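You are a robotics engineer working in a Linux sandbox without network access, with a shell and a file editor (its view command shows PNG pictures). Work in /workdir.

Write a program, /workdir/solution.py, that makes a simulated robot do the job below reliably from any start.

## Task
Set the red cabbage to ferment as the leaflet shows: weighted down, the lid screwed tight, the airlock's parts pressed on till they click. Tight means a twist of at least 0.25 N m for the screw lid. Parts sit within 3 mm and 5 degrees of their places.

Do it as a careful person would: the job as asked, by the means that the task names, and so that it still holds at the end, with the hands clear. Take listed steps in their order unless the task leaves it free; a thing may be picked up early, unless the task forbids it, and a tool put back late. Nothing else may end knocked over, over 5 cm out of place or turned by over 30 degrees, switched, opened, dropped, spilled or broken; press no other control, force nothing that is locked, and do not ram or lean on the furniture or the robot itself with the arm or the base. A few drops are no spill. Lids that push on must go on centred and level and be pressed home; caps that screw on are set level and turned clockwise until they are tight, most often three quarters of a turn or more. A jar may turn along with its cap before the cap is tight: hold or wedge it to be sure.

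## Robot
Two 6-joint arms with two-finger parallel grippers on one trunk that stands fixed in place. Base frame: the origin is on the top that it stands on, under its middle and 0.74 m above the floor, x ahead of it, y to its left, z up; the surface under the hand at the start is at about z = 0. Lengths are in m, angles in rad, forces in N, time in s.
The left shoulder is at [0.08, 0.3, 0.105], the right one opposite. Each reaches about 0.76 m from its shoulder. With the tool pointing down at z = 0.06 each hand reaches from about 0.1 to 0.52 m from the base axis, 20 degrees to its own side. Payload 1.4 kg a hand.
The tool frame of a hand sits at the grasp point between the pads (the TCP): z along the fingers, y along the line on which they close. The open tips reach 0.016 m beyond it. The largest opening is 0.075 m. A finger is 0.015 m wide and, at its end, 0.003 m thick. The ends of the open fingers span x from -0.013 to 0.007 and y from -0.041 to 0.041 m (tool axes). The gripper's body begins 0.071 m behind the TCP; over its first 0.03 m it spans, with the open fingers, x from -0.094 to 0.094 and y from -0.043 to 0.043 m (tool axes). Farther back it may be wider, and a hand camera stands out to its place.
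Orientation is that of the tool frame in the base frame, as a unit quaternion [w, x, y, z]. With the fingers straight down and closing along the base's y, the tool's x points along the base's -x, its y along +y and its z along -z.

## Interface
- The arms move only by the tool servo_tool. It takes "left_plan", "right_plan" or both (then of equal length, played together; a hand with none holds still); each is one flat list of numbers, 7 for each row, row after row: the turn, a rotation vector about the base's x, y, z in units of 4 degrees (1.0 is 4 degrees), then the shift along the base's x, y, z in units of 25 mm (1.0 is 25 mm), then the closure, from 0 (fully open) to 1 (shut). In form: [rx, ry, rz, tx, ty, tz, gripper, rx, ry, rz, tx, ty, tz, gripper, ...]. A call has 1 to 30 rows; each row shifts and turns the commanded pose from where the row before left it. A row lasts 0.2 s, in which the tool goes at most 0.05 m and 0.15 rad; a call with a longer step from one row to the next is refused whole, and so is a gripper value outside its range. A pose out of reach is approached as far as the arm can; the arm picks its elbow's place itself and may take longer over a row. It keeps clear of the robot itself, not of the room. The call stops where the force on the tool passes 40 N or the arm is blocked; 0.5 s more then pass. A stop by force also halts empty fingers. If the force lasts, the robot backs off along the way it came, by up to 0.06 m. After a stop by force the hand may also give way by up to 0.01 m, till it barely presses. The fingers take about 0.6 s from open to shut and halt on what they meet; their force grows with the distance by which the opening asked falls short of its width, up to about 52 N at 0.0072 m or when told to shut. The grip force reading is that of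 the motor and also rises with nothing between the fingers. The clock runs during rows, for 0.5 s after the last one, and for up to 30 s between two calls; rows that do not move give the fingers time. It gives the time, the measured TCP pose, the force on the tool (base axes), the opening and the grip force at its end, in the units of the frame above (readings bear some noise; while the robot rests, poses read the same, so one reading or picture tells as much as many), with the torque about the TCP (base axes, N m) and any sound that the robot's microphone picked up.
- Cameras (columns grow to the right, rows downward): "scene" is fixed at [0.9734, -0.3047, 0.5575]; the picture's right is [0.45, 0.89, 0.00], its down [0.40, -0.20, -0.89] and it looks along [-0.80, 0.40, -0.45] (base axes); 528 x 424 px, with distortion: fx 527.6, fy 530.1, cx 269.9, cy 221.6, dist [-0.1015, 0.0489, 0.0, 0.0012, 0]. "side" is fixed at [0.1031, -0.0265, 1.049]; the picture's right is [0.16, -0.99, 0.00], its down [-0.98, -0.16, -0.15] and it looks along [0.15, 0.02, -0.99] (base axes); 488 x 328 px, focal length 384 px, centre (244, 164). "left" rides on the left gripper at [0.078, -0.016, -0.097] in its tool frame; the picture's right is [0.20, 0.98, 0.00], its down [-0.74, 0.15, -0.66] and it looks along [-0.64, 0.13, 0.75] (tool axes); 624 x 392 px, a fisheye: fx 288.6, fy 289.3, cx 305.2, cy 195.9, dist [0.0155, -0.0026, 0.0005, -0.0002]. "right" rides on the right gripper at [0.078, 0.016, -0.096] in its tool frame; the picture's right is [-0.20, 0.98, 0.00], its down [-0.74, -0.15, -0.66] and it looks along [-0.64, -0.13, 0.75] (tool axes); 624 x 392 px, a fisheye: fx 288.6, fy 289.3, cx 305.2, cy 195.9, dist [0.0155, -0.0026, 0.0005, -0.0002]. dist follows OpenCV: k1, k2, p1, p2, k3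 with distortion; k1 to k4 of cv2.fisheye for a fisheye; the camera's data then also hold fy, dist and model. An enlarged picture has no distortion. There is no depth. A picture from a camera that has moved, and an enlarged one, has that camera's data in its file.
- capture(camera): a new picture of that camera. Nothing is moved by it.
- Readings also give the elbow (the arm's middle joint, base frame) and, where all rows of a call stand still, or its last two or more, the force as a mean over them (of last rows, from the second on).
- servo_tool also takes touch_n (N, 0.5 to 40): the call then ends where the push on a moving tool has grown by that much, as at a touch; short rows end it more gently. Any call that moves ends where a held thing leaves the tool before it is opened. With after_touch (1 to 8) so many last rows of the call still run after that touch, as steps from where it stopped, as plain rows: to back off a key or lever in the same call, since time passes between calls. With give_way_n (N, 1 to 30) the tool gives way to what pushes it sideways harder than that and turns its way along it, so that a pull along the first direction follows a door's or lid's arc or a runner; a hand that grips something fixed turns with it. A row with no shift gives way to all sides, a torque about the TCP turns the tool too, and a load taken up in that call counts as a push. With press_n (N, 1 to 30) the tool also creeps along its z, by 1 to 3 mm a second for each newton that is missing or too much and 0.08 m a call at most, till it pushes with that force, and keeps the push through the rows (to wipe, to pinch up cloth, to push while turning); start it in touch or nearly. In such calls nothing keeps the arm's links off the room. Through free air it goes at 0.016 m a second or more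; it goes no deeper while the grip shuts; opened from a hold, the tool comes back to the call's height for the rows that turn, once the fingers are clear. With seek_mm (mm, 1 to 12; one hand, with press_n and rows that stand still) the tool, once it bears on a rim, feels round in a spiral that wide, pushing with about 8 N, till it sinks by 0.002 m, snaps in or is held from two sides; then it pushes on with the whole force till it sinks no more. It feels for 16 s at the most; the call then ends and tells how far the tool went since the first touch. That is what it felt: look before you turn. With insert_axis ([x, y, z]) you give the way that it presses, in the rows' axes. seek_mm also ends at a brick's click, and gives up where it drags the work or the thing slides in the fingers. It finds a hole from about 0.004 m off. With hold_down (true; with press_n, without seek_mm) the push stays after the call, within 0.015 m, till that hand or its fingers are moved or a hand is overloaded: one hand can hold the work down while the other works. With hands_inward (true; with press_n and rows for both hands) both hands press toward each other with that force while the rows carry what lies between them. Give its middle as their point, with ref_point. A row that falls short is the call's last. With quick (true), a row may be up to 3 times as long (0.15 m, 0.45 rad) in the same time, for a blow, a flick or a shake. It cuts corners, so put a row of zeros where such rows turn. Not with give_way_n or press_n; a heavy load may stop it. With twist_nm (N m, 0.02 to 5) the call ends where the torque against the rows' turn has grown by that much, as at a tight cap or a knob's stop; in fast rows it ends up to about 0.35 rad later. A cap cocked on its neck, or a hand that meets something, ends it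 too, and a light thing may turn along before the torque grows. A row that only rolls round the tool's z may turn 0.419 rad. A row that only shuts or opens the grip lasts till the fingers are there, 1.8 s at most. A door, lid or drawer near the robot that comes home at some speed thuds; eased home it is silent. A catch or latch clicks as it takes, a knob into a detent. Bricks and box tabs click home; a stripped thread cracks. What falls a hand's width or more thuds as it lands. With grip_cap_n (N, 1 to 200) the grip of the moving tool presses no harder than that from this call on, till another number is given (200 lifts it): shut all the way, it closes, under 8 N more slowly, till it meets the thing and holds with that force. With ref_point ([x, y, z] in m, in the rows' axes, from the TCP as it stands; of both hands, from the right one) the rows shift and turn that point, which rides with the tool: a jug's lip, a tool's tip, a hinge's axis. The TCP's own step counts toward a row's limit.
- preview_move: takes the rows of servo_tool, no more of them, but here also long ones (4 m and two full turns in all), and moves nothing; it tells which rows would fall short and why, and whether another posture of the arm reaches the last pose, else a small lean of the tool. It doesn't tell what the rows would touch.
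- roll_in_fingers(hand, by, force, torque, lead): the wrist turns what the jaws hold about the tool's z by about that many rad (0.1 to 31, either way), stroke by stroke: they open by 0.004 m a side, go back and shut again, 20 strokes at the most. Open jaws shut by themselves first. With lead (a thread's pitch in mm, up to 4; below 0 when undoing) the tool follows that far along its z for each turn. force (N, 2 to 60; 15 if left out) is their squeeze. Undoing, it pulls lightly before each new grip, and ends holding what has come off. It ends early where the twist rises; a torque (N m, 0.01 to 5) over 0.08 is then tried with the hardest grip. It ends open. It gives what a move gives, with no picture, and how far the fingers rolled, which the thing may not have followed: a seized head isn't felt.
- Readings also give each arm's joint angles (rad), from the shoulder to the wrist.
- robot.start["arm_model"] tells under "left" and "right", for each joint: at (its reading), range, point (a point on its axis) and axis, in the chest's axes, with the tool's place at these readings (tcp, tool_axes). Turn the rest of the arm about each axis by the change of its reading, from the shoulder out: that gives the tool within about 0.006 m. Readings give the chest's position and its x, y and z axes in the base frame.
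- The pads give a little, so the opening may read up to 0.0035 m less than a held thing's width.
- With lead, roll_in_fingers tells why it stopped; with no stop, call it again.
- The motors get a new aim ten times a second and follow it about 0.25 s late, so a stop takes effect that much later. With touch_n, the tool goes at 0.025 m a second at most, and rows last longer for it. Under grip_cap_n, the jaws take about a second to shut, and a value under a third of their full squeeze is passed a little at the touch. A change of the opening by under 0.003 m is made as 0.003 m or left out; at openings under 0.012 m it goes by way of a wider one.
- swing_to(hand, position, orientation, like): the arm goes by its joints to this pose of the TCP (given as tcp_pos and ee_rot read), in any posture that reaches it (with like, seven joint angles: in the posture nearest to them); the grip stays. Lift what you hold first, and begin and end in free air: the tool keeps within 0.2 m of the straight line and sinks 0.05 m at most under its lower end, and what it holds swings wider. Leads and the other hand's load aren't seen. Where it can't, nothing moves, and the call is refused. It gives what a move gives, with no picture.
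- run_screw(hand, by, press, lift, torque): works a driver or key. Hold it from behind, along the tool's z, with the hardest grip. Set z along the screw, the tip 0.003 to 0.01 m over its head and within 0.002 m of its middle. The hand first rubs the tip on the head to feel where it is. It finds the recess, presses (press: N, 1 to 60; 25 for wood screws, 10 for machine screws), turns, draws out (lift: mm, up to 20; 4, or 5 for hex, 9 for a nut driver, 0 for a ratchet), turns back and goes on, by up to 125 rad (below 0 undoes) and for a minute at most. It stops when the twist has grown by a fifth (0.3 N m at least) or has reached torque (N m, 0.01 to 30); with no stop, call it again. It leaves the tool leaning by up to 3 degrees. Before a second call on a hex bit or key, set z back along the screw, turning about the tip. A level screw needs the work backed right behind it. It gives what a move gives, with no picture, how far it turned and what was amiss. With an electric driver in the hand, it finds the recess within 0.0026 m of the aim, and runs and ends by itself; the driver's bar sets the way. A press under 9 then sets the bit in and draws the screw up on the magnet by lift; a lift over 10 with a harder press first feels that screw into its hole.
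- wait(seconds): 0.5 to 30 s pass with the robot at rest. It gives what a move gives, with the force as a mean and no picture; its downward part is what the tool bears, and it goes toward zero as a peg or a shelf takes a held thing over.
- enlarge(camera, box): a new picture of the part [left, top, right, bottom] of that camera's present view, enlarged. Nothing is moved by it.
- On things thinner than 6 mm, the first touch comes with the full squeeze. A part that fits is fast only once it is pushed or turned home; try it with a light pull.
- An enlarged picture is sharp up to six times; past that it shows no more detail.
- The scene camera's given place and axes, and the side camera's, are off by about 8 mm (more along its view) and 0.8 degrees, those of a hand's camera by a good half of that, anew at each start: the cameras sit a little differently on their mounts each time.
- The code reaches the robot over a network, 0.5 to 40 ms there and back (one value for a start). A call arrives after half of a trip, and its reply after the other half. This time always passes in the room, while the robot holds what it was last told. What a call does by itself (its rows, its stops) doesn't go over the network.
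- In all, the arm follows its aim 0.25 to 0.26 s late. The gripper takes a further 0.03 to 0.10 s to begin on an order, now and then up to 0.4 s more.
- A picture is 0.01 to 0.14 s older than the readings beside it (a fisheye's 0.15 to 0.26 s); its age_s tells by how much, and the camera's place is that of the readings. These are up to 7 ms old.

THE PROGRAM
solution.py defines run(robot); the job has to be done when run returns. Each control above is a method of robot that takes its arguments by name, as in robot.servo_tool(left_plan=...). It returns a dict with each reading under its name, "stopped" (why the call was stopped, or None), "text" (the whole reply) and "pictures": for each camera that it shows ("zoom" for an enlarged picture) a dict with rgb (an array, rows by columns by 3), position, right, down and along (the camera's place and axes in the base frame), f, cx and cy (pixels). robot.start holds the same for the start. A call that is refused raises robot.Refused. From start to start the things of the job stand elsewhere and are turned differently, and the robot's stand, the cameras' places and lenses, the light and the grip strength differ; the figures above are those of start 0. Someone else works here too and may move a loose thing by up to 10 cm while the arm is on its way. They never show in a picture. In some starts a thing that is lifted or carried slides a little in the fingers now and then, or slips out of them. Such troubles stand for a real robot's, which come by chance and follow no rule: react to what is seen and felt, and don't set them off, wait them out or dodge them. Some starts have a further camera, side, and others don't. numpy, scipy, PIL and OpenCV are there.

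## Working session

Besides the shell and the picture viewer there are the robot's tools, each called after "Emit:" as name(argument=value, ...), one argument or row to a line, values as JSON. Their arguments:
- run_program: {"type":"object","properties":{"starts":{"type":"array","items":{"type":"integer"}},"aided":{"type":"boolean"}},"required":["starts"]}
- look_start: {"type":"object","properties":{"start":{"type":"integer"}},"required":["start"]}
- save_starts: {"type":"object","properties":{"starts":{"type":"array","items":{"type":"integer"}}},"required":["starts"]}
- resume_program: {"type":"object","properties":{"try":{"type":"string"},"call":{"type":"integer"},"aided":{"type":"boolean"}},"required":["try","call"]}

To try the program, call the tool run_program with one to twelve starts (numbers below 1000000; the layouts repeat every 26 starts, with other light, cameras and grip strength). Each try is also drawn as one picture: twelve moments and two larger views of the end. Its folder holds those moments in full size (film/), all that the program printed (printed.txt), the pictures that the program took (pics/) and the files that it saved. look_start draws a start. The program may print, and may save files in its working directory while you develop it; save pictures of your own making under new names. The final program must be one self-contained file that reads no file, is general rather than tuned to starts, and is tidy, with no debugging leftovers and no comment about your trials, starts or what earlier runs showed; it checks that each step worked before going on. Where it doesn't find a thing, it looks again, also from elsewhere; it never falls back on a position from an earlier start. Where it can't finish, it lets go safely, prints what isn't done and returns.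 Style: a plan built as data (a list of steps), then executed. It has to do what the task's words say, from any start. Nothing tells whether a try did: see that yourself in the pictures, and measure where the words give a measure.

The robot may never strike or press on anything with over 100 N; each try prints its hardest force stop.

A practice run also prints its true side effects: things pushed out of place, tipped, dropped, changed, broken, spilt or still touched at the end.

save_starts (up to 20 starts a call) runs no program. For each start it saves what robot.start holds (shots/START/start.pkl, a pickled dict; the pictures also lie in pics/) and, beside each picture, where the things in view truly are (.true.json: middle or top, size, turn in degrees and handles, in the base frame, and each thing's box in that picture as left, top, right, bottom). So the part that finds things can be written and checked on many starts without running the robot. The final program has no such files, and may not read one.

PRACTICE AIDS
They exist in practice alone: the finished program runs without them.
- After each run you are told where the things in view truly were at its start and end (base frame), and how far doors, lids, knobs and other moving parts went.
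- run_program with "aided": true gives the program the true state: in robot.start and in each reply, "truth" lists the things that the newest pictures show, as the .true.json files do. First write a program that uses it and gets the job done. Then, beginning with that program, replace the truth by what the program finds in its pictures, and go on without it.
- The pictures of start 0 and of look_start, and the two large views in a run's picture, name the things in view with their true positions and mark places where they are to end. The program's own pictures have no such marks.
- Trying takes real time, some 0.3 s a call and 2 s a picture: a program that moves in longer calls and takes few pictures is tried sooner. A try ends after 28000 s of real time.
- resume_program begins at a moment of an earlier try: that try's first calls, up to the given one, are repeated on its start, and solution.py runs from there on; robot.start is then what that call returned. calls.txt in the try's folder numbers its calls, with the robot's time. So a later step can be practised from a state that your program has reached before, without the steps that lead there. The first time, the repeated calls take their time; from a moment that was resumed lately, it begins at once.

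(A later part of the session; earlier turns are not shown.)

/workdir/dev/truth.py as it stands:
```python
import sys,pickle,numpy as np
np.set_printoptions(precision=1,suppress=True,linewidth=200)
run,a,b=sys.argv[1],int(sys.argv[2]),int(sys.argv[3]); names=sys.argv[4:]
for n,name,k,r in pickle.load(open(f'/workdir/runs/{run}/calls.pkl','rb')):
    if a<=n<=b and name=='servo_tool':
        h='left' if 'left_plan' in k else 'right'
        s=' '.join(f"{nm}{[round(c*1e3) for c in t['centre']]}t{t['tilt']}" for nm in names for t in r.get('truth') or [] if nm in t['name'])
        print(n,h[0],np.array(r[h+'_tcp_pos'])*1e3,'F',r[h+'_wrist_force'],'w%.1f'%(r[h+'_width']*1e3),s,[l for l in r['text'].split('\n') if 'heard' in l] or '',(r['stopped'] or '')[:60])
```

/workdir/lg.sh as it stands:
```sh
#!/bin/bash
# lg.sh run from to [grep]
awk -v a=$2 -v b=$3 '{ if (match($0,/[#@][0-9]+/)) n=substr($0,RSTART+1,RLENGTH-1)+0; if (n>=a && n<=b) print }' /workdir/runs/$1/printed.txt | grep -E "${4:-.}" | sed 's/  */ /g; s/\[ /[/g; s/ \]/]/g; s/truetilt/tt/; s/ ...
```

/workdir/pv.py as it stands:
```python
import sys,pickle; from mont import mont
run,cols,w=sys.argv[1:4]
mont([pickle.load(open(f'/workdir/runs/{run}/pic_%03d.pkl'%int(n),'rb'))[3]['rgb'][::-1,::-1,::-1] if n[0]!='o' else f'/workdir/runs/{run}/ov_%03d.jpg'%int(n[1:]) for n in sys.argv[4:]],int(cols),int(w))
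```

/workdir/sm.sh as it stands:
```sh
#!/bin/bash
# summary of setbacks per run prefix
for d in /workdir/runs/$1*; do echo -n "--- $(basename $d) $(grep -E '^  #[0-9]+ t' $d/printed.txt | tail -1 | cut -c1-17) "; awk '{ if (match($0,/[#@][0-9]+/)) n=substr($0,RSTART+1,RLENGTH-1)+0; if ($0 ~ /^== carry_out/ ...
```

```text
---------------------------------------------------------------------------------------------------------------------------------------------------------------------------------------------------------------------------------------------------------------------------------------------------------------------------------------------------------------------------------------------------------------------------------------------------------------------------------------------------------------------------------------------------------------------------------------------------------------------------------------------------------------------------------------------------------------------------------------------------------------------------------------------------------------------------------------------------------------------------------------------------------------------------------------------------------------------------------------------------------------------------------------------------------------------------------------------------------------------------------------------------------------------------------------------------------------------------------------------------------------------------------------------------------------------------------------------------------------------------------------------------------------------------------------------------------------------------------------------------------------------------------------------------------------------------------------------------------------------------------------------------------------------------------------------------------------------------------------------------------------------------------------------------------------------------------------------------------------------------------------------------------------------------------------------------------------------------------------------------------------------------------------------------------------------------------------------------------------------------------------------------------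------------------------------------------------------------------------------------------------------------------------------------------------------------------------------------------------------------------------------------------------------------------------------------------------------------------------------------------------------------------------------------------------------------------------------------------

start 47: the program ran to its end; ended at 526 s after 446 calls; force stops 0; side effects: none; picture: runs/025_start47/film.png
truly, at the start (base frame, m): red cabbage jar middle [0.323, 0.048, 0.092], turned -94.0 degrees; press plate middle [0.406, 0.157, 0.034], turned -94.0 degrees; stoneware weight middle [0.431, 0.264, 0.02], turned -94.0 degrees; stoneware weight middle [0.346, 0.27, 0.02], turned -94.0 degrees; silicone gasket middle [0.257, 0.168, 0.017], turned -94.0 degrees; month ring middle [0.255, 0.278, 0.017], turned -94.0 degrees; airlock float middle [0.277, -0.249, 0.028], turned -94.0 degrees; screw lid middle [0.375, -0.21, 0.034], turned -94.0 degrees; rubber bung middle [0.203, -0.168, 0.039], turned -94.0 degrees; airlock cup middle [0.199, -0.225, 0.056], turned -94.0 degrees; airlock cap middle [0.278, -0.168, 0.018], turned -94.0 degrees; airlock block middle [0.201, -0.198, 0.026], turned -94.0 degrees; blue t-shirt middle [0.299, -0.528, 0.044], its own corners (two of the hem, then the upper outer ends) [[0.308, -0.622, 0.003], [0.281, -0.518, 0.002], [0.428, -0.609, 0.012], [0.24, -0.597, 0.001]], the middle of its top edge [0.332, -0.418, 0.005], 12% lying open; beech work board middle [0.321, 0.016, 0.006], turned -94.0 degrees; cabbage leaflet middle [0.62, 0.042, 0.133], turned -81.0 degrees; folded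 blue t-shirt middle [0.617, -0.511, 0.009], turned -1.0 degrees
truly, at the end (base frame, m): red cabbage jar middle [0.323, 0.048, 0.092], turned -94.0 degrees; press plate middle [0.324, 0.049, 0.146], turned -114.0 degrees; stoneware weight middle [0.324, 0.049, 0.151], turned -132.0 degrees; stoneware weight middle [0.325, 0.049, 0.136], turned -131.0 degrees; silicone gasket middle [0.323, 0.048, 0.17], turned -100.0 degrees; month ring middle [0.323, 0.048, 0.184], turned -153.0 degrees; airlock float middle [0.324, 0.048, 0.247], turned -157.0 degrees; screw lid middle [0.323, 0.048, 0.181], turned 141.0 degrees; rubber bung middle [0.323, 0.048, 0.202], turned -40.0 degrees; airlock cup middle [0.323, 0.048, 0.231], turned -35.0 degrees; airlock cap middle [0.323, 0.047, 0.264], turned -158.0 degrees; airlock block middle [0.204, -0.193, 0.026], turned -94.0 degrees; blue t-shirt middle [0.299, -0.528, 0.044], its own corners (two of the hem, then the upper outer ends) [[0.308, -0.622, 0.003], [0.281, -0.518, 0.002], [0.428, -0.609, 0.012], [0.24, -0.597, 0.001]], the middle of its top edge [0.332, -0.418, 0.005], 12% lying open; beech work board middle [0.321, 0.016, 0.006], turned -94.0 degrees
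------------------------------------------------------------------------------------------------------------------------------------------------------------------------------------------------------------------------------------------------------------------------------------------------------------------------------------------------------------------------------------------------------------------------------------------------------------------------------------------------------------------------------------------------------------------------------------------------------------------------------------------------------------------------------------------------------------------------------------------------------------------------------------------------------------------------------------------------------------------------------------------------------------------------------------------------------------------------------------------------------------------------------------------------------------------------------------------------------------------------------------------------------------------------------------------------------------------------------------------------------------------------------------------------------------------------------------------------------------------------------------------------------------------------------------------------------------------------------------------------------------------------------------------------------------------------------------------------------------------------------------------------------------------------------------------------------------------------------------------------------------------------------------------------------------------------------------------------------------------------------------------------------------------------------------------------------------------------------------------------------------------------------------------------------------------------------------------------------------------------------------------------------------------------------------------------------------------------------------------------------------------------------------------------------------------------------------------------------------------------------------------------------------------------------------------------------------------------------------------------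---------------------------------------------------------------------------------------------------

start 44: the program ran to its end; ended at 554 s after 484 calls; force stops 0; side effects: none; picture: runs/025_start44/film.png
truly, at the start (base frame, m): red cabbage jar middle [0.368, 0.057, 0.092], turned -89.0 degrees; press plate middle [0.442, 0.173, 0.034], turned -89.0 degrees; stoneware weight middle [0.457, 0.281, 0.02], turned -89.0 degrees; stoneware weight middle [0.372, 0.28, 0.02], turned -89.0 degrees; silicone gasket middle [0.292, 0.171, 0.017], turned -89.0 degrees; month ring middle [0.28, 0.281, 0.017], turned -89.0 degrees; airlock float middle [0.348, -0.243, 0.028], turned -89.0 degrees; screw lid middle [0.442, -0.196, 0.034], turned -89.0 degrees; rubber bung middle [0.267, -0.169, 0.039], turned -89.0 degrees; airlock cup middle [0.268, -0.226, 0.056], turned -89.0 degrees; airlock cap middle [0.341, -0.162, 0.018], turned -89.0 degrees; airlock block middle [0.268, -0.199, 0.026], turned -89.0 degrees; blue t-shirt middle [0.299, -0.528, 0.044], its own corners (two of the hem, then the upper outer ends) [[0.308, -0.622, 0.003], [0.281, -0.518, 0.002], [0.428, -0.609, 0.012], [0.24, -0.597, 0.001]], the middle of its top edge [0.332, -0.418, 0.005], 12% lying open; beech work board middle [0.369, 0.025, 0.006], turned -89.0 degrees; cabbage leaflet middle [0.63, -0.049, 0.133], turned -87.0 degrees; folded blue t-shirt middle [0.617, -0.511, 0.009], turned -1.0 degrees
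truly, at the end (base frame, m): red cabbage jar middle [0.367, 0.055, 0.092], turned -87.0 degrees; press plate middle [0.366, 0.056, 0.146], turned -88.0 degrees; stoneware weight middle [0.366, 0.057, 0.151], turned -123.0 degrees; stoneware weight middle [0.366, 0.056, 0.136], turned -122.0 degrees; silicone gasket middle [0.367, 0.056, 0.17], turned -90.0 degrees; month ring middle [0.367, 0.055, 0.184], turned -147.0 degrees; airlock float middle [0.367, 0.054, 0.247], turned -53.0 degrees; screw lid middle [0.367, 0.055, 0.181], turned 134.0 degrees; rubber bung middle [0.367, 0.056, 0.202], turned 37.0 degrees; airlock cup middle [0.367, 0.056, 0.231], turned -36.0 degrees; airlock cap middle [0.368, 0.056, 0.264], turned -126.0 degrees; airlock block middle [0.271, -0.194, 0.026], turned -89.0 degrees; blue t-shirt middle [0.299, -0.528, 0.044], its own corners (two of the hem, then the upper outer ends) [[0.308, -0.622, 0.003], [0.281, -0.518, 0.002], [0.428, -0.609, 0.012], [0.24, -0.597, 0.001]], the middle of its top edge [0.332, -0.418, 0.005], 12% lying open; beech work board middle [0.369, 0.025, 0.006], turned -89.0 degrees
---------------------------------------------------------------------------------------------------------------------------------------------------------------------------------------------------------------------------------------------------------------------------------------------------------------------------------------------------------------------------------------------------------------------------------------------------------------------------------------------------------------------------------------------------------------------------------------------------------------------------------------------------------------------------------------------------------------------------------------------------------------------------------------------------------------------------------------------------------------------------------------------------------------------------------------------------------------------------------------------------------------------------------------------------------------------------------------------------------------------------------------------------------------------------------------------------------------------------------------------------------------------------------------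------------------------------------------------------------------------------------------------------------------------------------------------------------------------------------------------------------------------------------------------------------------------------------------------------------------------------------------------------------------------------------------------------------------------------------------------------------------------------------------------------------------------------------------------------------------------------------------------------------------------------------------------------------------------------------------------------------------------------------------------------------------------------------------------------------------------------------------------------------------------------------------------------------------------------------------------------------------------------------------------------------------------------------------------------------------------------------------------------------------------------------------------------------------------------------------------------------------------------------------------------------------------------------------------------------

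start 36: the program ran to its end; ended at 542 s after 447 calls; force stops 0; side effects: none; picture: runs/025_start36/film.png
truly, at the start (base frame, m): red cabbage jar middle [0.302, 0.061, 0.092], turned -91.0 degrees; press plate middle [0.378, 0.175, 0.034], turned -91.0 degrees; stoneware weight middle [0.397, 0.283, 0.02], turned -91.0 degrees; stoneware weight middle [0.312, 0.284, 0.02], turned -91.0 degrees; silicone gasket middle [0.228, 0.177, 0.017], turned -91.0 degrees; month ring middle [0.22, 0.287, 0.017], turned -91.0 degrees; airlock float middle [0.274, -0.238, 0.028], turned -91.0 degrees; screw lid middle [0.369, -0.194, 0.034], turned -91.0 degrees; rubber bung middle [0.195, -0.162, 0.039], turned -91.0 degrees; airlock cup middle [0.195, -0.219, 0.056], turned -91.0 degrees; airlock cap middle [0.27, -0.157, 0.018], turned -91.0 degrees; blue t-shirt middle [0.299, -0.478, 0.044], its own corners (two of the hem, then the upper outer ends) [[0.308, -0.572, 0.003], [0.281, -0.468, 0.002], [0.428, -0.559, 0.012], [0.24, -0.547, 0.001]], the middle of its top edge [0.332, -0.368, 0.005], 12% lying open; airlock block middle [0.195, -0.192, 0.026], turned -91.0 degrees; folded blue t-shirt middle [0.617, -0.461, 0.009], turned -1.0 degrees; folded blue t-shirt middle [0.622, -0.478, 0.029], turned 1.0 degrees; beech work board middle [0.302, 0.029, 0.006], turned -91.0 degrees
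truly, at the end (base frame, m): red cabbage jar middle [0.301, 0.06, 0.092], turned -94.0 degrees; press plate middle [0.301, 0.061, 0.146], turned -117.0 degrees; stoneware weight middle [0.3, 0.061, 0.151], turned -135.0 degrees; stoneware weight middle [0.3, 0.061, 0.136], turned -132.0 degrees; silicone gasket middle [0.3, 0.061, 0.17], turned -72.0 degrees; month ring middle [0.301, 0.06, 0.184], turned -133.0 degrees; airlock float middle [0.299, 0.059, 0.248], turned -26.0 degrees; screw lid middle [0.301, 0.06, 0.181], turned -180.0 degrees; rubber bung middle [0.301, 0.06, 0.202], turned -8.0 degrees; airlock cup middle [0.301, 0.06, 0.232], turned -29.0 degrees; airlock cap middle [0.301, 0.06, 0.266], turned -153.0 degrees; airlock block middle [0.198, -0.185, 0.026], turned -91.0 degrees; blue t-shirt middle [0.299, -0.478, 0.044], its own corners (two of the hem, then the upper outer ends) [[0.308, -0.572, 0.003], [0.281, -0.468, 0.002], [0.428, -0.559, 0.012], [0.24, -0.547, 0.001]], the middle of its top edge [0.332, -0.368, 0.005], 12% lying open; beech work board middle [0.302, 0.029, 0.006], turned -91.0 degrees; cabbage leaflet middle [0.562, -0.016, 0.133], turned -90.0 degrees
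------------------------------------------------------------------------------------------------------------------------------------------------------------------------------------------------------------------------------------------------------------------------------------------------------------------------------------------------------------------------------------------------------------------------------------------------------------------------------------------------------------------------------------------------------------------------------------------------------------------------------------------------------------------------------------------------------------------------------------------------------------------------------------------------------------------------------------------------------------------------------------------------------------------------------------------------------------------------------------------------------------------------------------------------------------------------------------------------------------------------------------------------------------------------------------------------------------------------------------------------------------------------------------------------------------------------------------------------------------------------------------------------------------------------------------------------------------------------------------------------------------------------------------------------------------------------------------------------------------------------------------------------------------------------------------------------------------------------------------------------------------------------------------------------------------------------------------------------------------------------------------------------------------------------------------------------------------------------------------------------------------------------------------------------------------------------------------------------------------------------------------------------------------------------------------------------------------------------------------------------------------------------------------------------------------------------------------------------------------------------------------------------------------------------------------------------------------------------------------------------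---------------------------------------------------------------------------------------------------
```

```bash
cd /workdir; ./sm.sh 025 | cut -c1-200
```

```text
--- 025_start28   #514 t596/1533  plat@0 weig@47 weig@79 gask@109 
   !!134 the gasket is caught on the jar
gask@134 
   !!153 the gasket sits askew on the jar
gask@153 lid@170 
   !!184 stopped in row 9 (right hand): the held thing left the tool; the commanded pose is now the measured one
lid@184 
   !!203 stopped in row 5 (right hand): the held thing left the tool; the commanded pose is now the measured one
lid@203 ring@323 bung@351 cup@394 floa@432 cap@463 
   !!489 the cap is caught on the cup
cap@489 Done.
--- 025_start29   #713 t1046/1971 plat@0 
   !!30 the plate has been moved
plat@30 weig@57 weig@87 gask@115 
   !!138 the gasket is caught on the jar
gask@138 lid@157 ring@275 
   !!303 the ring lay awkwardly and had to be moved first
ring@303 bung@334 cup@379 floa@413 [THUD428] 
   !!428 stopped in row 12 (right hand): the held thing left the tool; the commanded pose is now the measured one
floa@428 
   !!475 the float is nowhere to be seen
floa@475 
   !!521 the float is nowhere to be seen
floa@521 
   !!567 the float is nowhere to be seen
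floa@567 
   !!614 the float is nowhere to be seen
floa@614 
   !!661 the float is nowhere to be seen
floa@661 
   !!709 the float is nowhere to be seen
Not done: float, cap
--- 025_start34   #428 t540/1326  plat@0 weig@65 weig@93 gask@124 lid@152 ring@262 bung@295 cup@330 floa@362 cap@391 Done.
--- 025_start36   #447 t542/1295  plat@0 weig@59 weig@92 gask@123 lid@148 ring@260 
   !!266 the ring is not where it was
ring@266 bung@299 cup@346 floa@378 cap@408 Done.
--- 025_start37   #504 t585/1569  plat@0 weig@50 weig@80 gask@108 
   !!129 the gasket is caught on the jar
gask@129 
   !!146 the gasket is caught on the jar
gask@146 
   !!160 the gasket is caught on the jar
gask@160 lid@177 ring@292 bung@327 
   !!356 the bung is caught on the lid
bung@356 cup@393 floa@427 cap@468 Done.
--- 025_start38   #484 t651/1556  plat@0 
   !!2 stopped in row 8 (left hand): the arm was blocked; the commanded pose is now the measured one
plat@2 
   !!4 stopped in row 1 (left hand): the arm was blocked; the commanded pose is now the measured one
plat@4 weig@60 weig@87 gask@118 lid@143 ring@253 
   !!274 the ring lay awkwardly and had to be moved first
ring@274 bung@304 cup@344 floa@376 cap@404 
   !!409 the cap is not where it was
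cap@409 
   !!430 the cap is not seen over the cup
cap@430 
   !!439 the cap is not seen over the cup
cap@439 
   !!448 the cap is not seen over the cup
cap@448 
   !!457 the cap is not seen over the cup
cap@457 
   !!466 the cap is not seen over the cup
cap@466 
   !!475 the cap is not seen over the cup
Not done: cap
--- 025_start41   #387 t474/1062  plat@0 weig@54 weig@83 gask@111 lid@138 ring@256 [THUD270] 
   !!270 stopped in row 14 (left hand): the held thing left the tool; the commanded pose is now the measured one
ring@270 
   !!275 the ring is not seen over the lid
ring@275 
   !!285 the ring is not where it was
ring@285 
   !!312 the ring is not where it was
ring@312 
   !!329 the ring is not where it was
ring@329 
   !!356 the ring is not where it was
ring@356 
   !!383 the ring is not where it was
Not done: ring, bung, cup, float, cap
--- 025_start44   #484 t554/1434  plat@0 
   !!25 the plate is not where it was
plat@25 weig@61 weig@94 gask@121 
   !!146 the gasket is caught on the jar
gask@146 
   !!168 the gasket sits askew on the jar
gask@168 lid@184 ring@306 bung@338 cup@386 floa@415 cap@445 Done.
--- 025_start47   #446 t526/1314  plat@0 weig@61 weig@88 gask@116 lid@141 
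   !!166 the lid is caught on the jar
lid@166 ring@275 bung@305 cup@340 floa@379 cap@406 Done.
--- 025_start48   #437 t514/1328  plat@0 weig@53 weig@83 gask@110 
   !!131 the gasket is caught on the jar
gask@131 lid@148 ring@256 bung@292 cup@328 floa@369 cap@400 Done.
```

```bash
cd /workdir && W=190 ./lg.sh 025_start38 0 6 "^  #"; W=170 ./lg.sh 025_start38 364 410 | grep -v "preview" | sed -E 's/tw\[[^]]*\]\[[^]]*\]//'
```

```text
 #1 preview_move every row is in reach None
 #2 l n27 d[-179.6 -36.4 89.3] r[12.1 -21.2 -47.3] -> [539. 245.9 227.1] w75.0/0 F[-13.9 -15.6 -5.5] stopped in row 8 (left hand): the arm was blocked; the commanded pose is now the measured
 #3 preview_move every row is in reach None
 #4 l n29 d[-319. 14.1 -17.1] r[25.7 4. -45.4] -> [560.4 226.1 207.7] w75.0/0 F[-1.9 -2.4 -6.7] stopped in row 1 (left hand): the arm was blocked; the commanded pose is now the measured one 
 #5 preview_move every row is in reach None
 #6 l n30 d[-340.4 33.9 2.3] r[28.9 2.9 -45.8] -> [228.1 259. 218.8] w75.0/0 F[1.3 0.4 0.5] ['the left forearm leant on something, up to 12 N', 'head pan, tilt: [-0.016, 1.031]', 'hardest pr
 #364 r n1 d[-0.9 -0.7 -0.2] r[-0.1 0. 0.1] -> [265.5 58.2 281.2] w32.9/23 F[-1.7 -0.8 -1.5] ['head pan, tilt: [-0.016, 1.031]', 'hardest press of base, trunk or arm so f
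 #365 r n1 d[-0.5 -0.9 -0.3] r[-0.1 0. -0.] -> [264.8 56.2 277.8] w32.9/24 F[2.8 5.1 5.2] ['head pan, tilt: [-0.016, 1.031]', 'hardest press of base, trunk or arm so far:
 #366 r n1 d[0.4 1.1 3.] r[0.5 -0.3 0.] -> [265.2 57.9 282.7] w32.9/23 F[-2.7 -2.3 -4.4] ['head pan, tilt: [-0.016, 1.031]', 'hardest press of base, trunk or arm so far: 
== insert after #366 cup cpu 70
 #367 r n5 d[-0. 0.1 -13.3] r[-0. -0. -0.] -> [264.5 57.1 267.1] w32.9/24 F[3.3 6.6 5.7] ['head pan, tilt: [-0.016, 1.031]', 'hardest press of base, trunk or arm so far: 
 @368 l bung ok s0.88 x0  at[269.7 49.7 189.2] lean[0.2 -0.1] err[0.7 0.7 0.2] tt 0
 @368 l cup ok s0.47 x0  at[269.4 50. 203.9] lean[1.3 1.1] err[0.2 0.7 0.4] tt 2
 @369 r cup ok s0.59 x0  at[269.4 49.9 203.6] lean[1.1 1.] err[0.1 0.6 0.1] tt 2
 @369 r bung ok s0.63 x0  at[269.5 49.8 189.2] lean[0.1 -0.2] err[0.5 0.8 0.2] tt 0
 #370 r n3 d[-0. 0.1 -6.5] r[-0. 0. -0.] -> [264.8 57.3 260.9] w32.9/24 F[2.8 5.8 5.5] ['head pan, tilt: [-0.016, 1.031]', 'hardest press of base, trunk or arm so far: 10
== press after #370 cup cpu 71
 #371 r n6 d[-9.1 -16.8 -19.6] r[-5.5 2.9 -0.] -> [263.5 56.1 256.5] w32.9/23 F[1.1 2. 12.] ['head pan, tilt: [-0.016, 1.031]', 'heard: snap', 'hardest press of base, tru
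 #372 r n3 d[9.1 16.8 18.7] r[5.5 -3. 0.] -> [264.4 56.6 259.8] w32.9/23 F[-1.3 -0.4 -2.1] ['head pan, tilt: [-0.016, 1.031]', 'hardest press of base, trunk or arm so far
== lay after #372 cup cpu 71
 #373 r n1 d[0. 0. 0.] r[0. 0. 0.] -> [264.2 57.1 260.6] w45.7/0 F[-1.6 -2. -2.8] ['head pan, tilt: [-0.016, 1.031]', 'hardest press of base, trunk or arm so far: 103 N',
 #374 r n8 d[-2. -3.3 45.1] r[0. -0. -0.] -> [263.1 56.4 309.2] w45.7/0 F[-1.8 -5.5 -6.] ['head pan, tilt: [-0.016, 1.031]', 'hardest press of base, trunk or arm so far: 
== is_seated after #374 cup cpu 71
 @375 l bung ok s0.47 x3  at[269.3 49.8 189.2] lean[0.3 -0.1] err[1.4 0.7 0.2] tt 1
 @375 l cup ok s0.50 x1  at[269.1 50.1 195.4] lean[1.2 0.4] err[0.8 1.3 -0.1] tt 1
 @376 r bung MISS s0.18 x2  at[269.1 50. 189.2] lean[0.4 -0.1] err[1.2 1. 0.2] tt 1
 @376 r bung MISS s0.29 x12  at[269.1 50. 189.2] lean[0.4 -0.1] err[1.2 1. 0.2] tt 1
 @376 r cup ok s0.55 x0  at[268.9 50.1 195.5] lean[1.1 0.4] err[0.6 1.4 -0.] tt 1
 SEAT cup True [1.3 0.2 1.2]
== carry_out after #376 float cpu 71
== choose_grasp after #376 right cpu 72
 grasp right tilt 40 spin -10
== take after #377 right cpu 73
 #379 r n29 d[-1.4 -300.1 -221.8] r[0.9 -3.1 -69.7] -> [259.6 -245.4 85.2] w40.8/0 F[2.1 1.4 2.9] ['head pan, tilt: [-0.016, 1.031]', 'hardest press of base, trunk or arm
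 @380 r float ok s0.82 x1  at[261.3 -252. 12.1] lean[0. 0.] err[-2.7 -1. -0.4] tt 0
 #381 r n5 d[0.2 0.3 -21.4] r[-0. -1.2 -0.8] -> [258.9 -244.9 63.1] w40.8/0 F[-0.1 -0.2 3.2] ['head pan, tilt: [-0.016, 1.031]', 'hardest press of base, trunk or arm so f
 @382 r float ok s0.77 x0  at[261.5 -251.5 12.1] lean[0. 0.] err[-2.5 -0.5 -0.4] tt 0
 #383 r n4 d[1.2 0.4 -9.6] r[0.1 0.1 -0.4] -> [260.3 -244. 54.] w40.8/0 F[0.3 -0.5 2.9] ['head pan, tilt: [-0.016, 1.031]', 'hardest press of base, trunk or arm so far: 1
 #384 r n1 d[0.2 -0.3 -1.6] r[-0.3 0.6 -0.1] -> [260.9 -244.6 51.1] w40.8/0 F[-2.1 0.6 -1.1] ['head pan, tilt: [-0.016, 1.031]', 'hardest press of base, trunk or arm so f
 #385 r n2 d[0. 0. 0.] r[0. 0. 0.] -> [261.8 -243.7 51.] w19.9/15 F[-0.7 -3.3 0.4] {'grip_cap_n': 12} ['head pan, tilt: [-0.016, 1.031]', 'hardest press of base, trunk or
 #386 r n3 d[-0.2 -0.1 14.9] r[0. -0. 0.] -> [263.9 -243.7 67.3] w19.9/14 F[0. -0.9 -3.5] ['head pan, tilt: [-0.016, 1.031]', 'hardest press of base, trunk or arm so far:
== offer after #386 float cpu 74
 #388 r n30 d[1.5 295.8 266.7] r[-1.8 -2.2 69.4] -> [262.7 47.7 332.4] w19.9/14 F[-2.3 -5.4 -6.6] ['head pan, tilt: [-0.016, 1.031]', 'hardest press of base, trunk or arm
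 #389 r n3 d[-1.8 3.9 -0.8] r[0. -0.1 0.9] -> [261.7 53.5 332.7] w19.9/15 F[1. 0.4 3.3] ['head pan, tilt: [-0.016, 1.031]', 'hardest press of base, trunk or arm so far: 1
 @390 l cup ok s0.58 x0  at[268.6 50.2 195.5] lean[1.2 0.4] err[0.3 1.4 -0.] tt 1
 @390 l float ok s0.88 x1  at[268.1 47.4 290.8] lean[0.5 -0.] err[0.2 1.4 0.3] tt 1
 @391 r float ok s0.93 x3  at[268.1 46.8 290.9] lean[-0.5 -0.4] err[0. 0.7 0.4] tt 1
 @391 r cup ok s0.58 x0  at[268.3 50.3 195.5] lean[1.1 0.4] err[0. 1.6 0.] tt 1
 #392 r n3 d[2. 4.2 -13.2] r[-0.4 0.5 1.1] -> [263.8 58.3 318.3] w19.9/14 F[0.5 1.6 1.5] ['head pan, tilt: [-0.016, 1.031]', 'hardest press of base, trunk or arm so far: 
 @393 l cup ok s0.57 x0  at[268.3 50.3 195.5] lean[1.1 0.4] err[-0. 1.5 0.] tt 1
 @393 l float ok s0.92 x3  at[269.3 49.9 275.4] lean[0.6 1.4] err[1.5 -0.7 -0.1] tt 2
 @394 r float ok s0.95 x3  at[269.3 50.5 275.7] lean[-0. 0.8] err[1.3 -0.3 0.2] tt 2
 @394 r cup ok s0.54 x1  at[269.2 49.5 195.6] lean[1.1 0.4] err[0.9 0.7 0.1] tt 1
 #395 r n1 d[1.9 -0.4 -4.9] r[-0.7 0.4 -0.3] -> [265.5 58.2 316.5] w19.9/14 F[-3.6 -4.3 -6.5] ['head pan, tilt: [-0.016, 1.031]', 'hardest press of base, trunk or arm so 
 #396 r n1 d[0. -0. -3.1] r[-0.5 0.3 -0.] -> [266. 57.8 313.2] w19.9/14 F[-1.3 0.5 2.3] ['head pan, tilt: [-0.016, 1.031]', 'hardest press of base, trunk or arm so far: 1
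== insert after #396 float cpu 75
 #397 r n4 d[0. 0.2 -11.6] r[-0. 0. -0.] -> [266.1 57.2 298.1] w19.9/15 F[2.6 7.5 5.7] ['head pan, tilt: [-0.016, 1.031]', 'hardest press of base, trunk or arm so far: 10
 @398 l cup ok s0.56 x0  at[268.9 49.6 195.6] lean[1.1 0.4] err[0.6 0.8 0.1] tt 1
 @398 l float ok s0.71 x1  at[271.1 47.5 255.5] lean[1.2 4.3] err[1.4 -1.4 -0.] tt 3
 @399 r float ok s0.68 x5  at[271.3 48.5 255.8] lean[0.7 2.7] err[1.5 -0.8 0.3] tt 3
 @399 r cup ok s0.55 x1  at[269.2 49.1 195.6] lean[1.1 0.4] err[0.9 0.3 0.1] tt 1
 #400 r n3 d[-0. 0.1 -4.6] r[-0. 0. 0.] -> [265.6 57.2 293.6] w19.9/14 F[3. 4.9 5.] ['head pan, tilt: [-0.016, 1.031]', 'hardest press of base, trunk or arm so far: 103 N
== lay after #400 float cpu 75
 #401 r n1 d[0. 0. 0.] r[0. 0. 0.] -> [265. 57.8 293.7] w24.1/0 F[1.4 1.5 4.1] ['head pan, tilt: [-0.016, 1.031]', 'hardest press of base, trunk or arm so far: 103 N', 's
 #402 r n3 d[-0.5 -0.8 14.4] r[0. -0. -0.] -> [266.2 59.3 311.6] w24.1/0 F[-3.3 -4.6 -7.6] ['head pan, tilt: [-0.016, 1.031]', 'hardest press of base, trunk or arm so far
== is_seated after #402 float cpu 76
 @403 l cup MISS s0.22 x71  at[269.2 49.1 195.6] lean[1.1 0.4] err[-1.1 -3.7 -18.9] tt 2
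 @403 l cup MISS s0.22 x13  at[269.2 49.1 195.6] lean[1.1 0.4] err[-1.1 -3.7 -18.9] tt 2
 @403 l float ok s0.52 x9  at[270.1 47.6 231.6] lean[2.3 0.4] err[-0.3 -4.3 -19.9] tt 2
 @404 r cup MISS s0.14 x26  at[269.4 48. 195.5] lean[1.1 0.4] err[-0.9 -4.7 -19.] tt 2
 @404 r cup MISS s0.48 x32  at[269.4 48. 195.5] lean[1.1 0.4] err[-0.9 -4.7 -19.] tt 2
 @404 r float MISS s0.24 x20  at[270.1 47.6 231.6] lean[2.3 0.4] err[-0.3 -4.3 -19.9] tt 2
 @404 r float MISS s0.26 x15  at[270.1 47.6 231.6] lean[2.3 0.4] err[-0.3 -4.3 -19.9] tt 2
 SEAT float True [-0.9 0.6 2.4]
== carry_out after #404 cap cpu 77
== choose_grasp after #404 right cpu 77
 grasp right tilt 40 spin 118
== take after #405 right cpu 79
 #407 r n30 d[116. -167. 28.9] r[-8.2 -33.1 48.9] -> [383.3 -110.3 336.5] w24.4/0 F[4.3 2.7 5.6] ['head pan, tilt: [-0.016, 1.031]', 'hardest press of base, trunk or arm 
 #408 r n24 d[-125.8 -63.7 -276.1] r[-9.8 30.1 7.9] -> [254.2 -169.8 64.9] w59.2/0 F[-0.4 1.5 2.3] ['head pan, tilt: [-0.016, 1.031]', 'hardest press of base, trunk or ar
 @409 r cap MISS s0.01 x1  at[252. -171.1 12.] lean[0. 0.] err[-18. 87.9 -0.1] tt 0
 @409 r cap MISS s0.04 x9  at[252. -171.1 12.] lean[0. 0.] err[-18. 87.9 -0.1] tt 0
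!! SETBACK in take the cap is not where it was
!! SETBACK in carry_out the cap is not where it was
Setback with the cap: the cap is not where it was
== carry_out after #409 cap cpu 80
```

```bash
cd /workdir && sed -i "s/s\/ yaw.\*\/\/'/s\/ yaw.*\/\/; s\/tw\\\\[[^]]*\\\\]\\\\[[^]]*\\\\]\/\/; s\/..head pan.*\/\/' | grep -v 'every row is in'/" lg.sh; cat lg.sh; W=170 ./lg.sh 025_start41 266 313 | grep -vE "fingers True| (jar|lid|bung|cup|float|cap|gasket|plate|weight .) (ok|MISS)"; python3 dev/truth.py 025_start41 268 300 ring | head; python3 pv.py 025_start41 4 400 o271 o272 o278 o285 2>&1 | tail -1
```

```text
#!/bin/bash
# lg.sh run from to [grep]
awk -v a=$2 -v b=$3 '{ if (match($0,/[#@][0-9]+/)) n=substr($0,RSTART+1,RLENGTH-1)+0; if (n>=a && n<=b) print }' /workdir/runs/$1/printed.txt | grep -E "${4:-.}" | sed 's/  */ /g; s/\[ /[/g; s/ \]/]/g; s/truetilt/tt/; s/ t[0-9]*\/[0-9]*//; s/ T\[[^]]*\]//; s/\[.stops so far[^]]*\]//; s/ yaw.*//; s/tw\[[^]]*\]\[[^]]*\]//; s/..head pan.*//' | grep -v 'every row is in' | cut -c1-${W:-260}
 #266 l n1 d[-1.8 -1.7 -1.1] r[-0.1 -0.3 -0.9] -> [187.4 268. 34.6] w74.5/0 F[0.8 0.9 4.] 
 #267 l n2 d[0. 0. 0.] r[0. 0. 0.] -> [187.9 268.5 34.5] w53.8/15 F[0.8 0.5 4.9] {'grip_cap_n': 15} 
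 #268 l n3 d[-0.2 0.1 14.9] r[-0. -0. -0.] -> [189.6 266.9 48.6] w53.8/15 F[0.8 1.8 -3.1] 
== offer after #268 ring cpu 38
 #270 l n30 d[91.3 -226.8 198.2] r[5.4 -3. -69.7] -> [227.7 241. 254.5] w33.1/0 F[0.1 0.9 -1.8] stopped in row 14 (left hand): the held thing left the tool; the commanded
!! SETBACK in offer stopped in row 14 (left hand): the held thing left the tool; the commanded pose is now the measured one
!! SETBACK in carry_out stopped in row 14 (left hand): the held thing left the tool; the commanded pose is now the measured one
Setback with the ring: stopped in row 14 (left hand): the held thing left the tool; the commanded pose is now the measured one
== carry_out after #270 ring cpu 38
== recover after #270 ring cpu 38
 #271 l n2 d[0. 0. 0.] r[0. 0. 0.] -> [227.5 240.9 254.7] w18.1/0 F[0.2 0.5 -1.2] 
== offer after #271 ring cpu 38
 #273 l n19 d[53.4 -200.8 -7.9] r[6.8 3.3 -61.7] -> [280.6 42.8 245.7] w0.4/0 F[3.5 -4. 5.1] 
 @274 r ring MISS s0.11 x45  at[283.5 52.3 223.6] lean[0.3 -0.6] err[62.5 -213.8 211.3] tt 0
 @274 r ring MISS s0.16 x23  at[283.5 52.3 223.6] lean[0.3 -0.6] err[62.5 -213.8 211.3] tt 0
 @275 l ring MISS s0.16 x36  at[283.6 52. 223.7] lean[0.2 -0.6] err[62.6 -214.1 211.5] tt 0
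 @275 l ring MISS s0.23 x35  at[283.6 52. 223.7] lean[0.2 -0.6] err[62.6 -214.1 211.5] tt 0
!! SETBACK in offer the ring is not seen over the lid
!! SETBACK in carry_out the ring is not seen over the lid
Setback with the ring: the ring is not seen over the lid
== carry_out after #275 ring cpu 39
== recover after #275 ring cpu 39
 #276 l n2 d[0. 0. 0.] r[0. 0. 0.] -> [280.6 42.7 245.7] w0.4/0 F[3. -3.9 4.6] 
== lay after #276 ring cpu 39
 #277 l n1 d[0. 0. 0.] r[0. 0. 0.] -> [281. 42.9 245.6] w67.8/0 F[-1. 1. -2.7] 
 #278 l n1 d[0. 0. 0.] r[0. 0. 0.] -> [281. 42.9 245.6] w67.8/0 F[-1.4 1.2 -2.] 
== is_seated after #278 ring cpu 39
 @279 r ring MISS s0.06 x2  at[281.9 49.7 178.7] lean[-0. 0.] err[60.9 -216.3 166.5] tt 0
 @279 r ring MISS s0.20 x3  at[281.9 49.7 178.7] lean[-0. 0.] err[60.9 -216.3 166.5] tt 0
 @280 l ring MISS s0.17 x7  at[281.9 49.7 178.7] lean[-0. 0.] err[60.9 -216.3 166.5] tt 0
 @280 l ring MISS s0.14 x16  at[281.9 49.7 178.7] lean[-0. 0.] err[60.9 -216.3 166.5] tt 0
 @281 r ring ok s0.46 x7  at[274.2 52.8 167.6] lean[-0.6 7.5] err[53.2 -212.6 155.4] tt 0
 @282 l ring MISS s0.07 x0  at[274.2 52.7 167.6] lean[-0.6 7.5] err[53.2 -212.7 155.3] tt 0
 @282 l ring MISS s0.10 x0  at[274.2 52.7 167.6] lean[-0.6 7.5] err[53.2 -212.7 155.3] tt 0
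 SEAT ring False [-11.1 8.2 7.5]
== take after #282 left cpu 41
 #284 l n7 d[-10.8 3.6 2.3] r[-7.7 -0.5 -1.2] -> [269.9 45.2 248.4] w73.8/0 F[1.7 -3.7 3.9] 
 @285 l ring MISS s0.05 x0  at[274.2 52.7 167.6] lean[-0.6 7.5] err[53.2 -212.7 155.3] tt 0
 @285 l ring MISS s0.00 x0  at[274.2 52.7 167.6] lean[-0.6 7.5] err[53.2 -212.7 155.3] tt 0
!! SETBACK in take the ring is not where it was
!! SETBACK in carry_out the ring is not where it was
Setback with the ring: the ring is not where it was
== carry_out after #285 ring cpu 41
 #287 l n14 d[-46.3 209.6 -32.1] r[18.6 -6.2 3.9] -> [222.4 252.9 217.2] w73.8/0 F[0.5 -0.7 3.6] 
 #290 r n13 d[9.8 -134. -32.5] r[-17.2 2.6 -22.2] -> [220. -256.4 210.2] w75.0/0 F[1.7 1.4 3.2] 
 #293 l n20 d[4.5 63.1 -8.5] r[25.3 -3.2 -38.3] -> [226.1 315.2 207.8] w73.8/0 F[0.7 0.1 3.1] 
 #297 r n21 d[2. -59.5 -11.5] r[-21.9 -3.7 40.2] -> [220.9 -316.4 199.] w75.0/0 F[0.3 -2.3 1.4] 
 #300 l n17 d[34.4 -195.9 29.5] r[-8.4 4.8 -19.9] -> [261.2 123. 236.9] w73.8/0 F[-1.4 3.7 -4.3] 
 #303 r n17 d[38.4 189. 31.5] r[7.4 4.6 19.1] -> [261.2 -131.5 230.8] w75.0/0 F[-0.9 -2.9 -3.6] 
== is_seated after #305 ring cpu 44
 #307 r n17 d[-50.5 8. 14.9] r[28.2 14.2 -35.5] -> [211.5 -121.6 244.6] w75.0/0 F[2.2 0.9 3.9] 
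 @308 r ring ok s0.52 x0  at[273.8 53.3 168.9] lean[-0.6 7.5] err[52.8 -212.1 156.6] tt 0
 @309 l ring MISS s0.00 x0  at[273.1 52.7 168.7] lean[-0.6 7.5] err[52. -212.7 156.4] tt 0
 @309 l ring MISS s0.00 x0  at[273.1 52.7 168.7] lean[-0.6 7.5] err[52. -212.7 156.4] tt 0
 SEAT ring False [-11.1 8.2 7.5]
== take after #309 left cpu 44
 #311 l n24 d[7.2 -75.5 10.8] r[-28.4 20.9 55.4] -> [268.9 47.8 248.6] w73.8/0 F[-3.3 3.8 -4.4] 
 @312 l ring MISS s0.04 x0  at[273.1 52.7 168.7] lean[-0.6 7.5] err[52. -212.7 156.4] tt 0
 @312 l ring MISS s0.05 x2  at[273.1 52.7 168.7] lean[-0.6 7.5] err[52. -212.7 156.4] tt 0
!! SETBACK in take the ring is not where it was
!! SETBACK in carry_out the ring is not where it was
Setback with the ring: the ring is not where it was
== carry_out after #312 ring cpu 44
268 l [189.6 266.9  48.6] F [0.8, 1.8, -3.1] w53.8 ring[189, 272, 30]t0  
270 l [227.7 241.  254.5] F [0.1, 0.9, -1.8] w33.1 ring[221, 266, 17]t0 ['heard: thud'] stopped in row 14 (left hand): the held thing left the tool;
271 l [227.5 240.9 254.7] F [0.2, 0.5, -1.2] w18.1 ring[221, 266, 17]t0  
273 l [280.6  42.8 245.7] F [3.5, -4.0, 5.1] w0.4 ring[221, 266, 17]t0  
276 l [280.6  42.7 245.7] F [3.0, -3.9, 4.6] w0.4 ring[221, 266, 17]t0  
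277 l [281.   42.9 245.6] F [-1.0, 1.0, -2.7] w67.8 ring[221, 266, 17]t0  
278 l [281.   42.9 245.6] F [-1.4, 1.2, -2.0] w67.8 ring[221, 266, 17]t0  
284 l [269.9  45.2 248.4] F [1.7, -3.7, 3.9] w73.8 ring[221, 266, 17]t0  
287 l [222.4 252.9 217.2] F [0.5, -0.7, 3.6] w73.8 ring[221, 266, 17]t0  
290 r [ 220.  -256.4  210.2] F [1.7, 1.4, 3.2] w75.0 ring[221, 266, 17]t0  
AttributeError: 'NoneType' object has no attribute 'shape'
```

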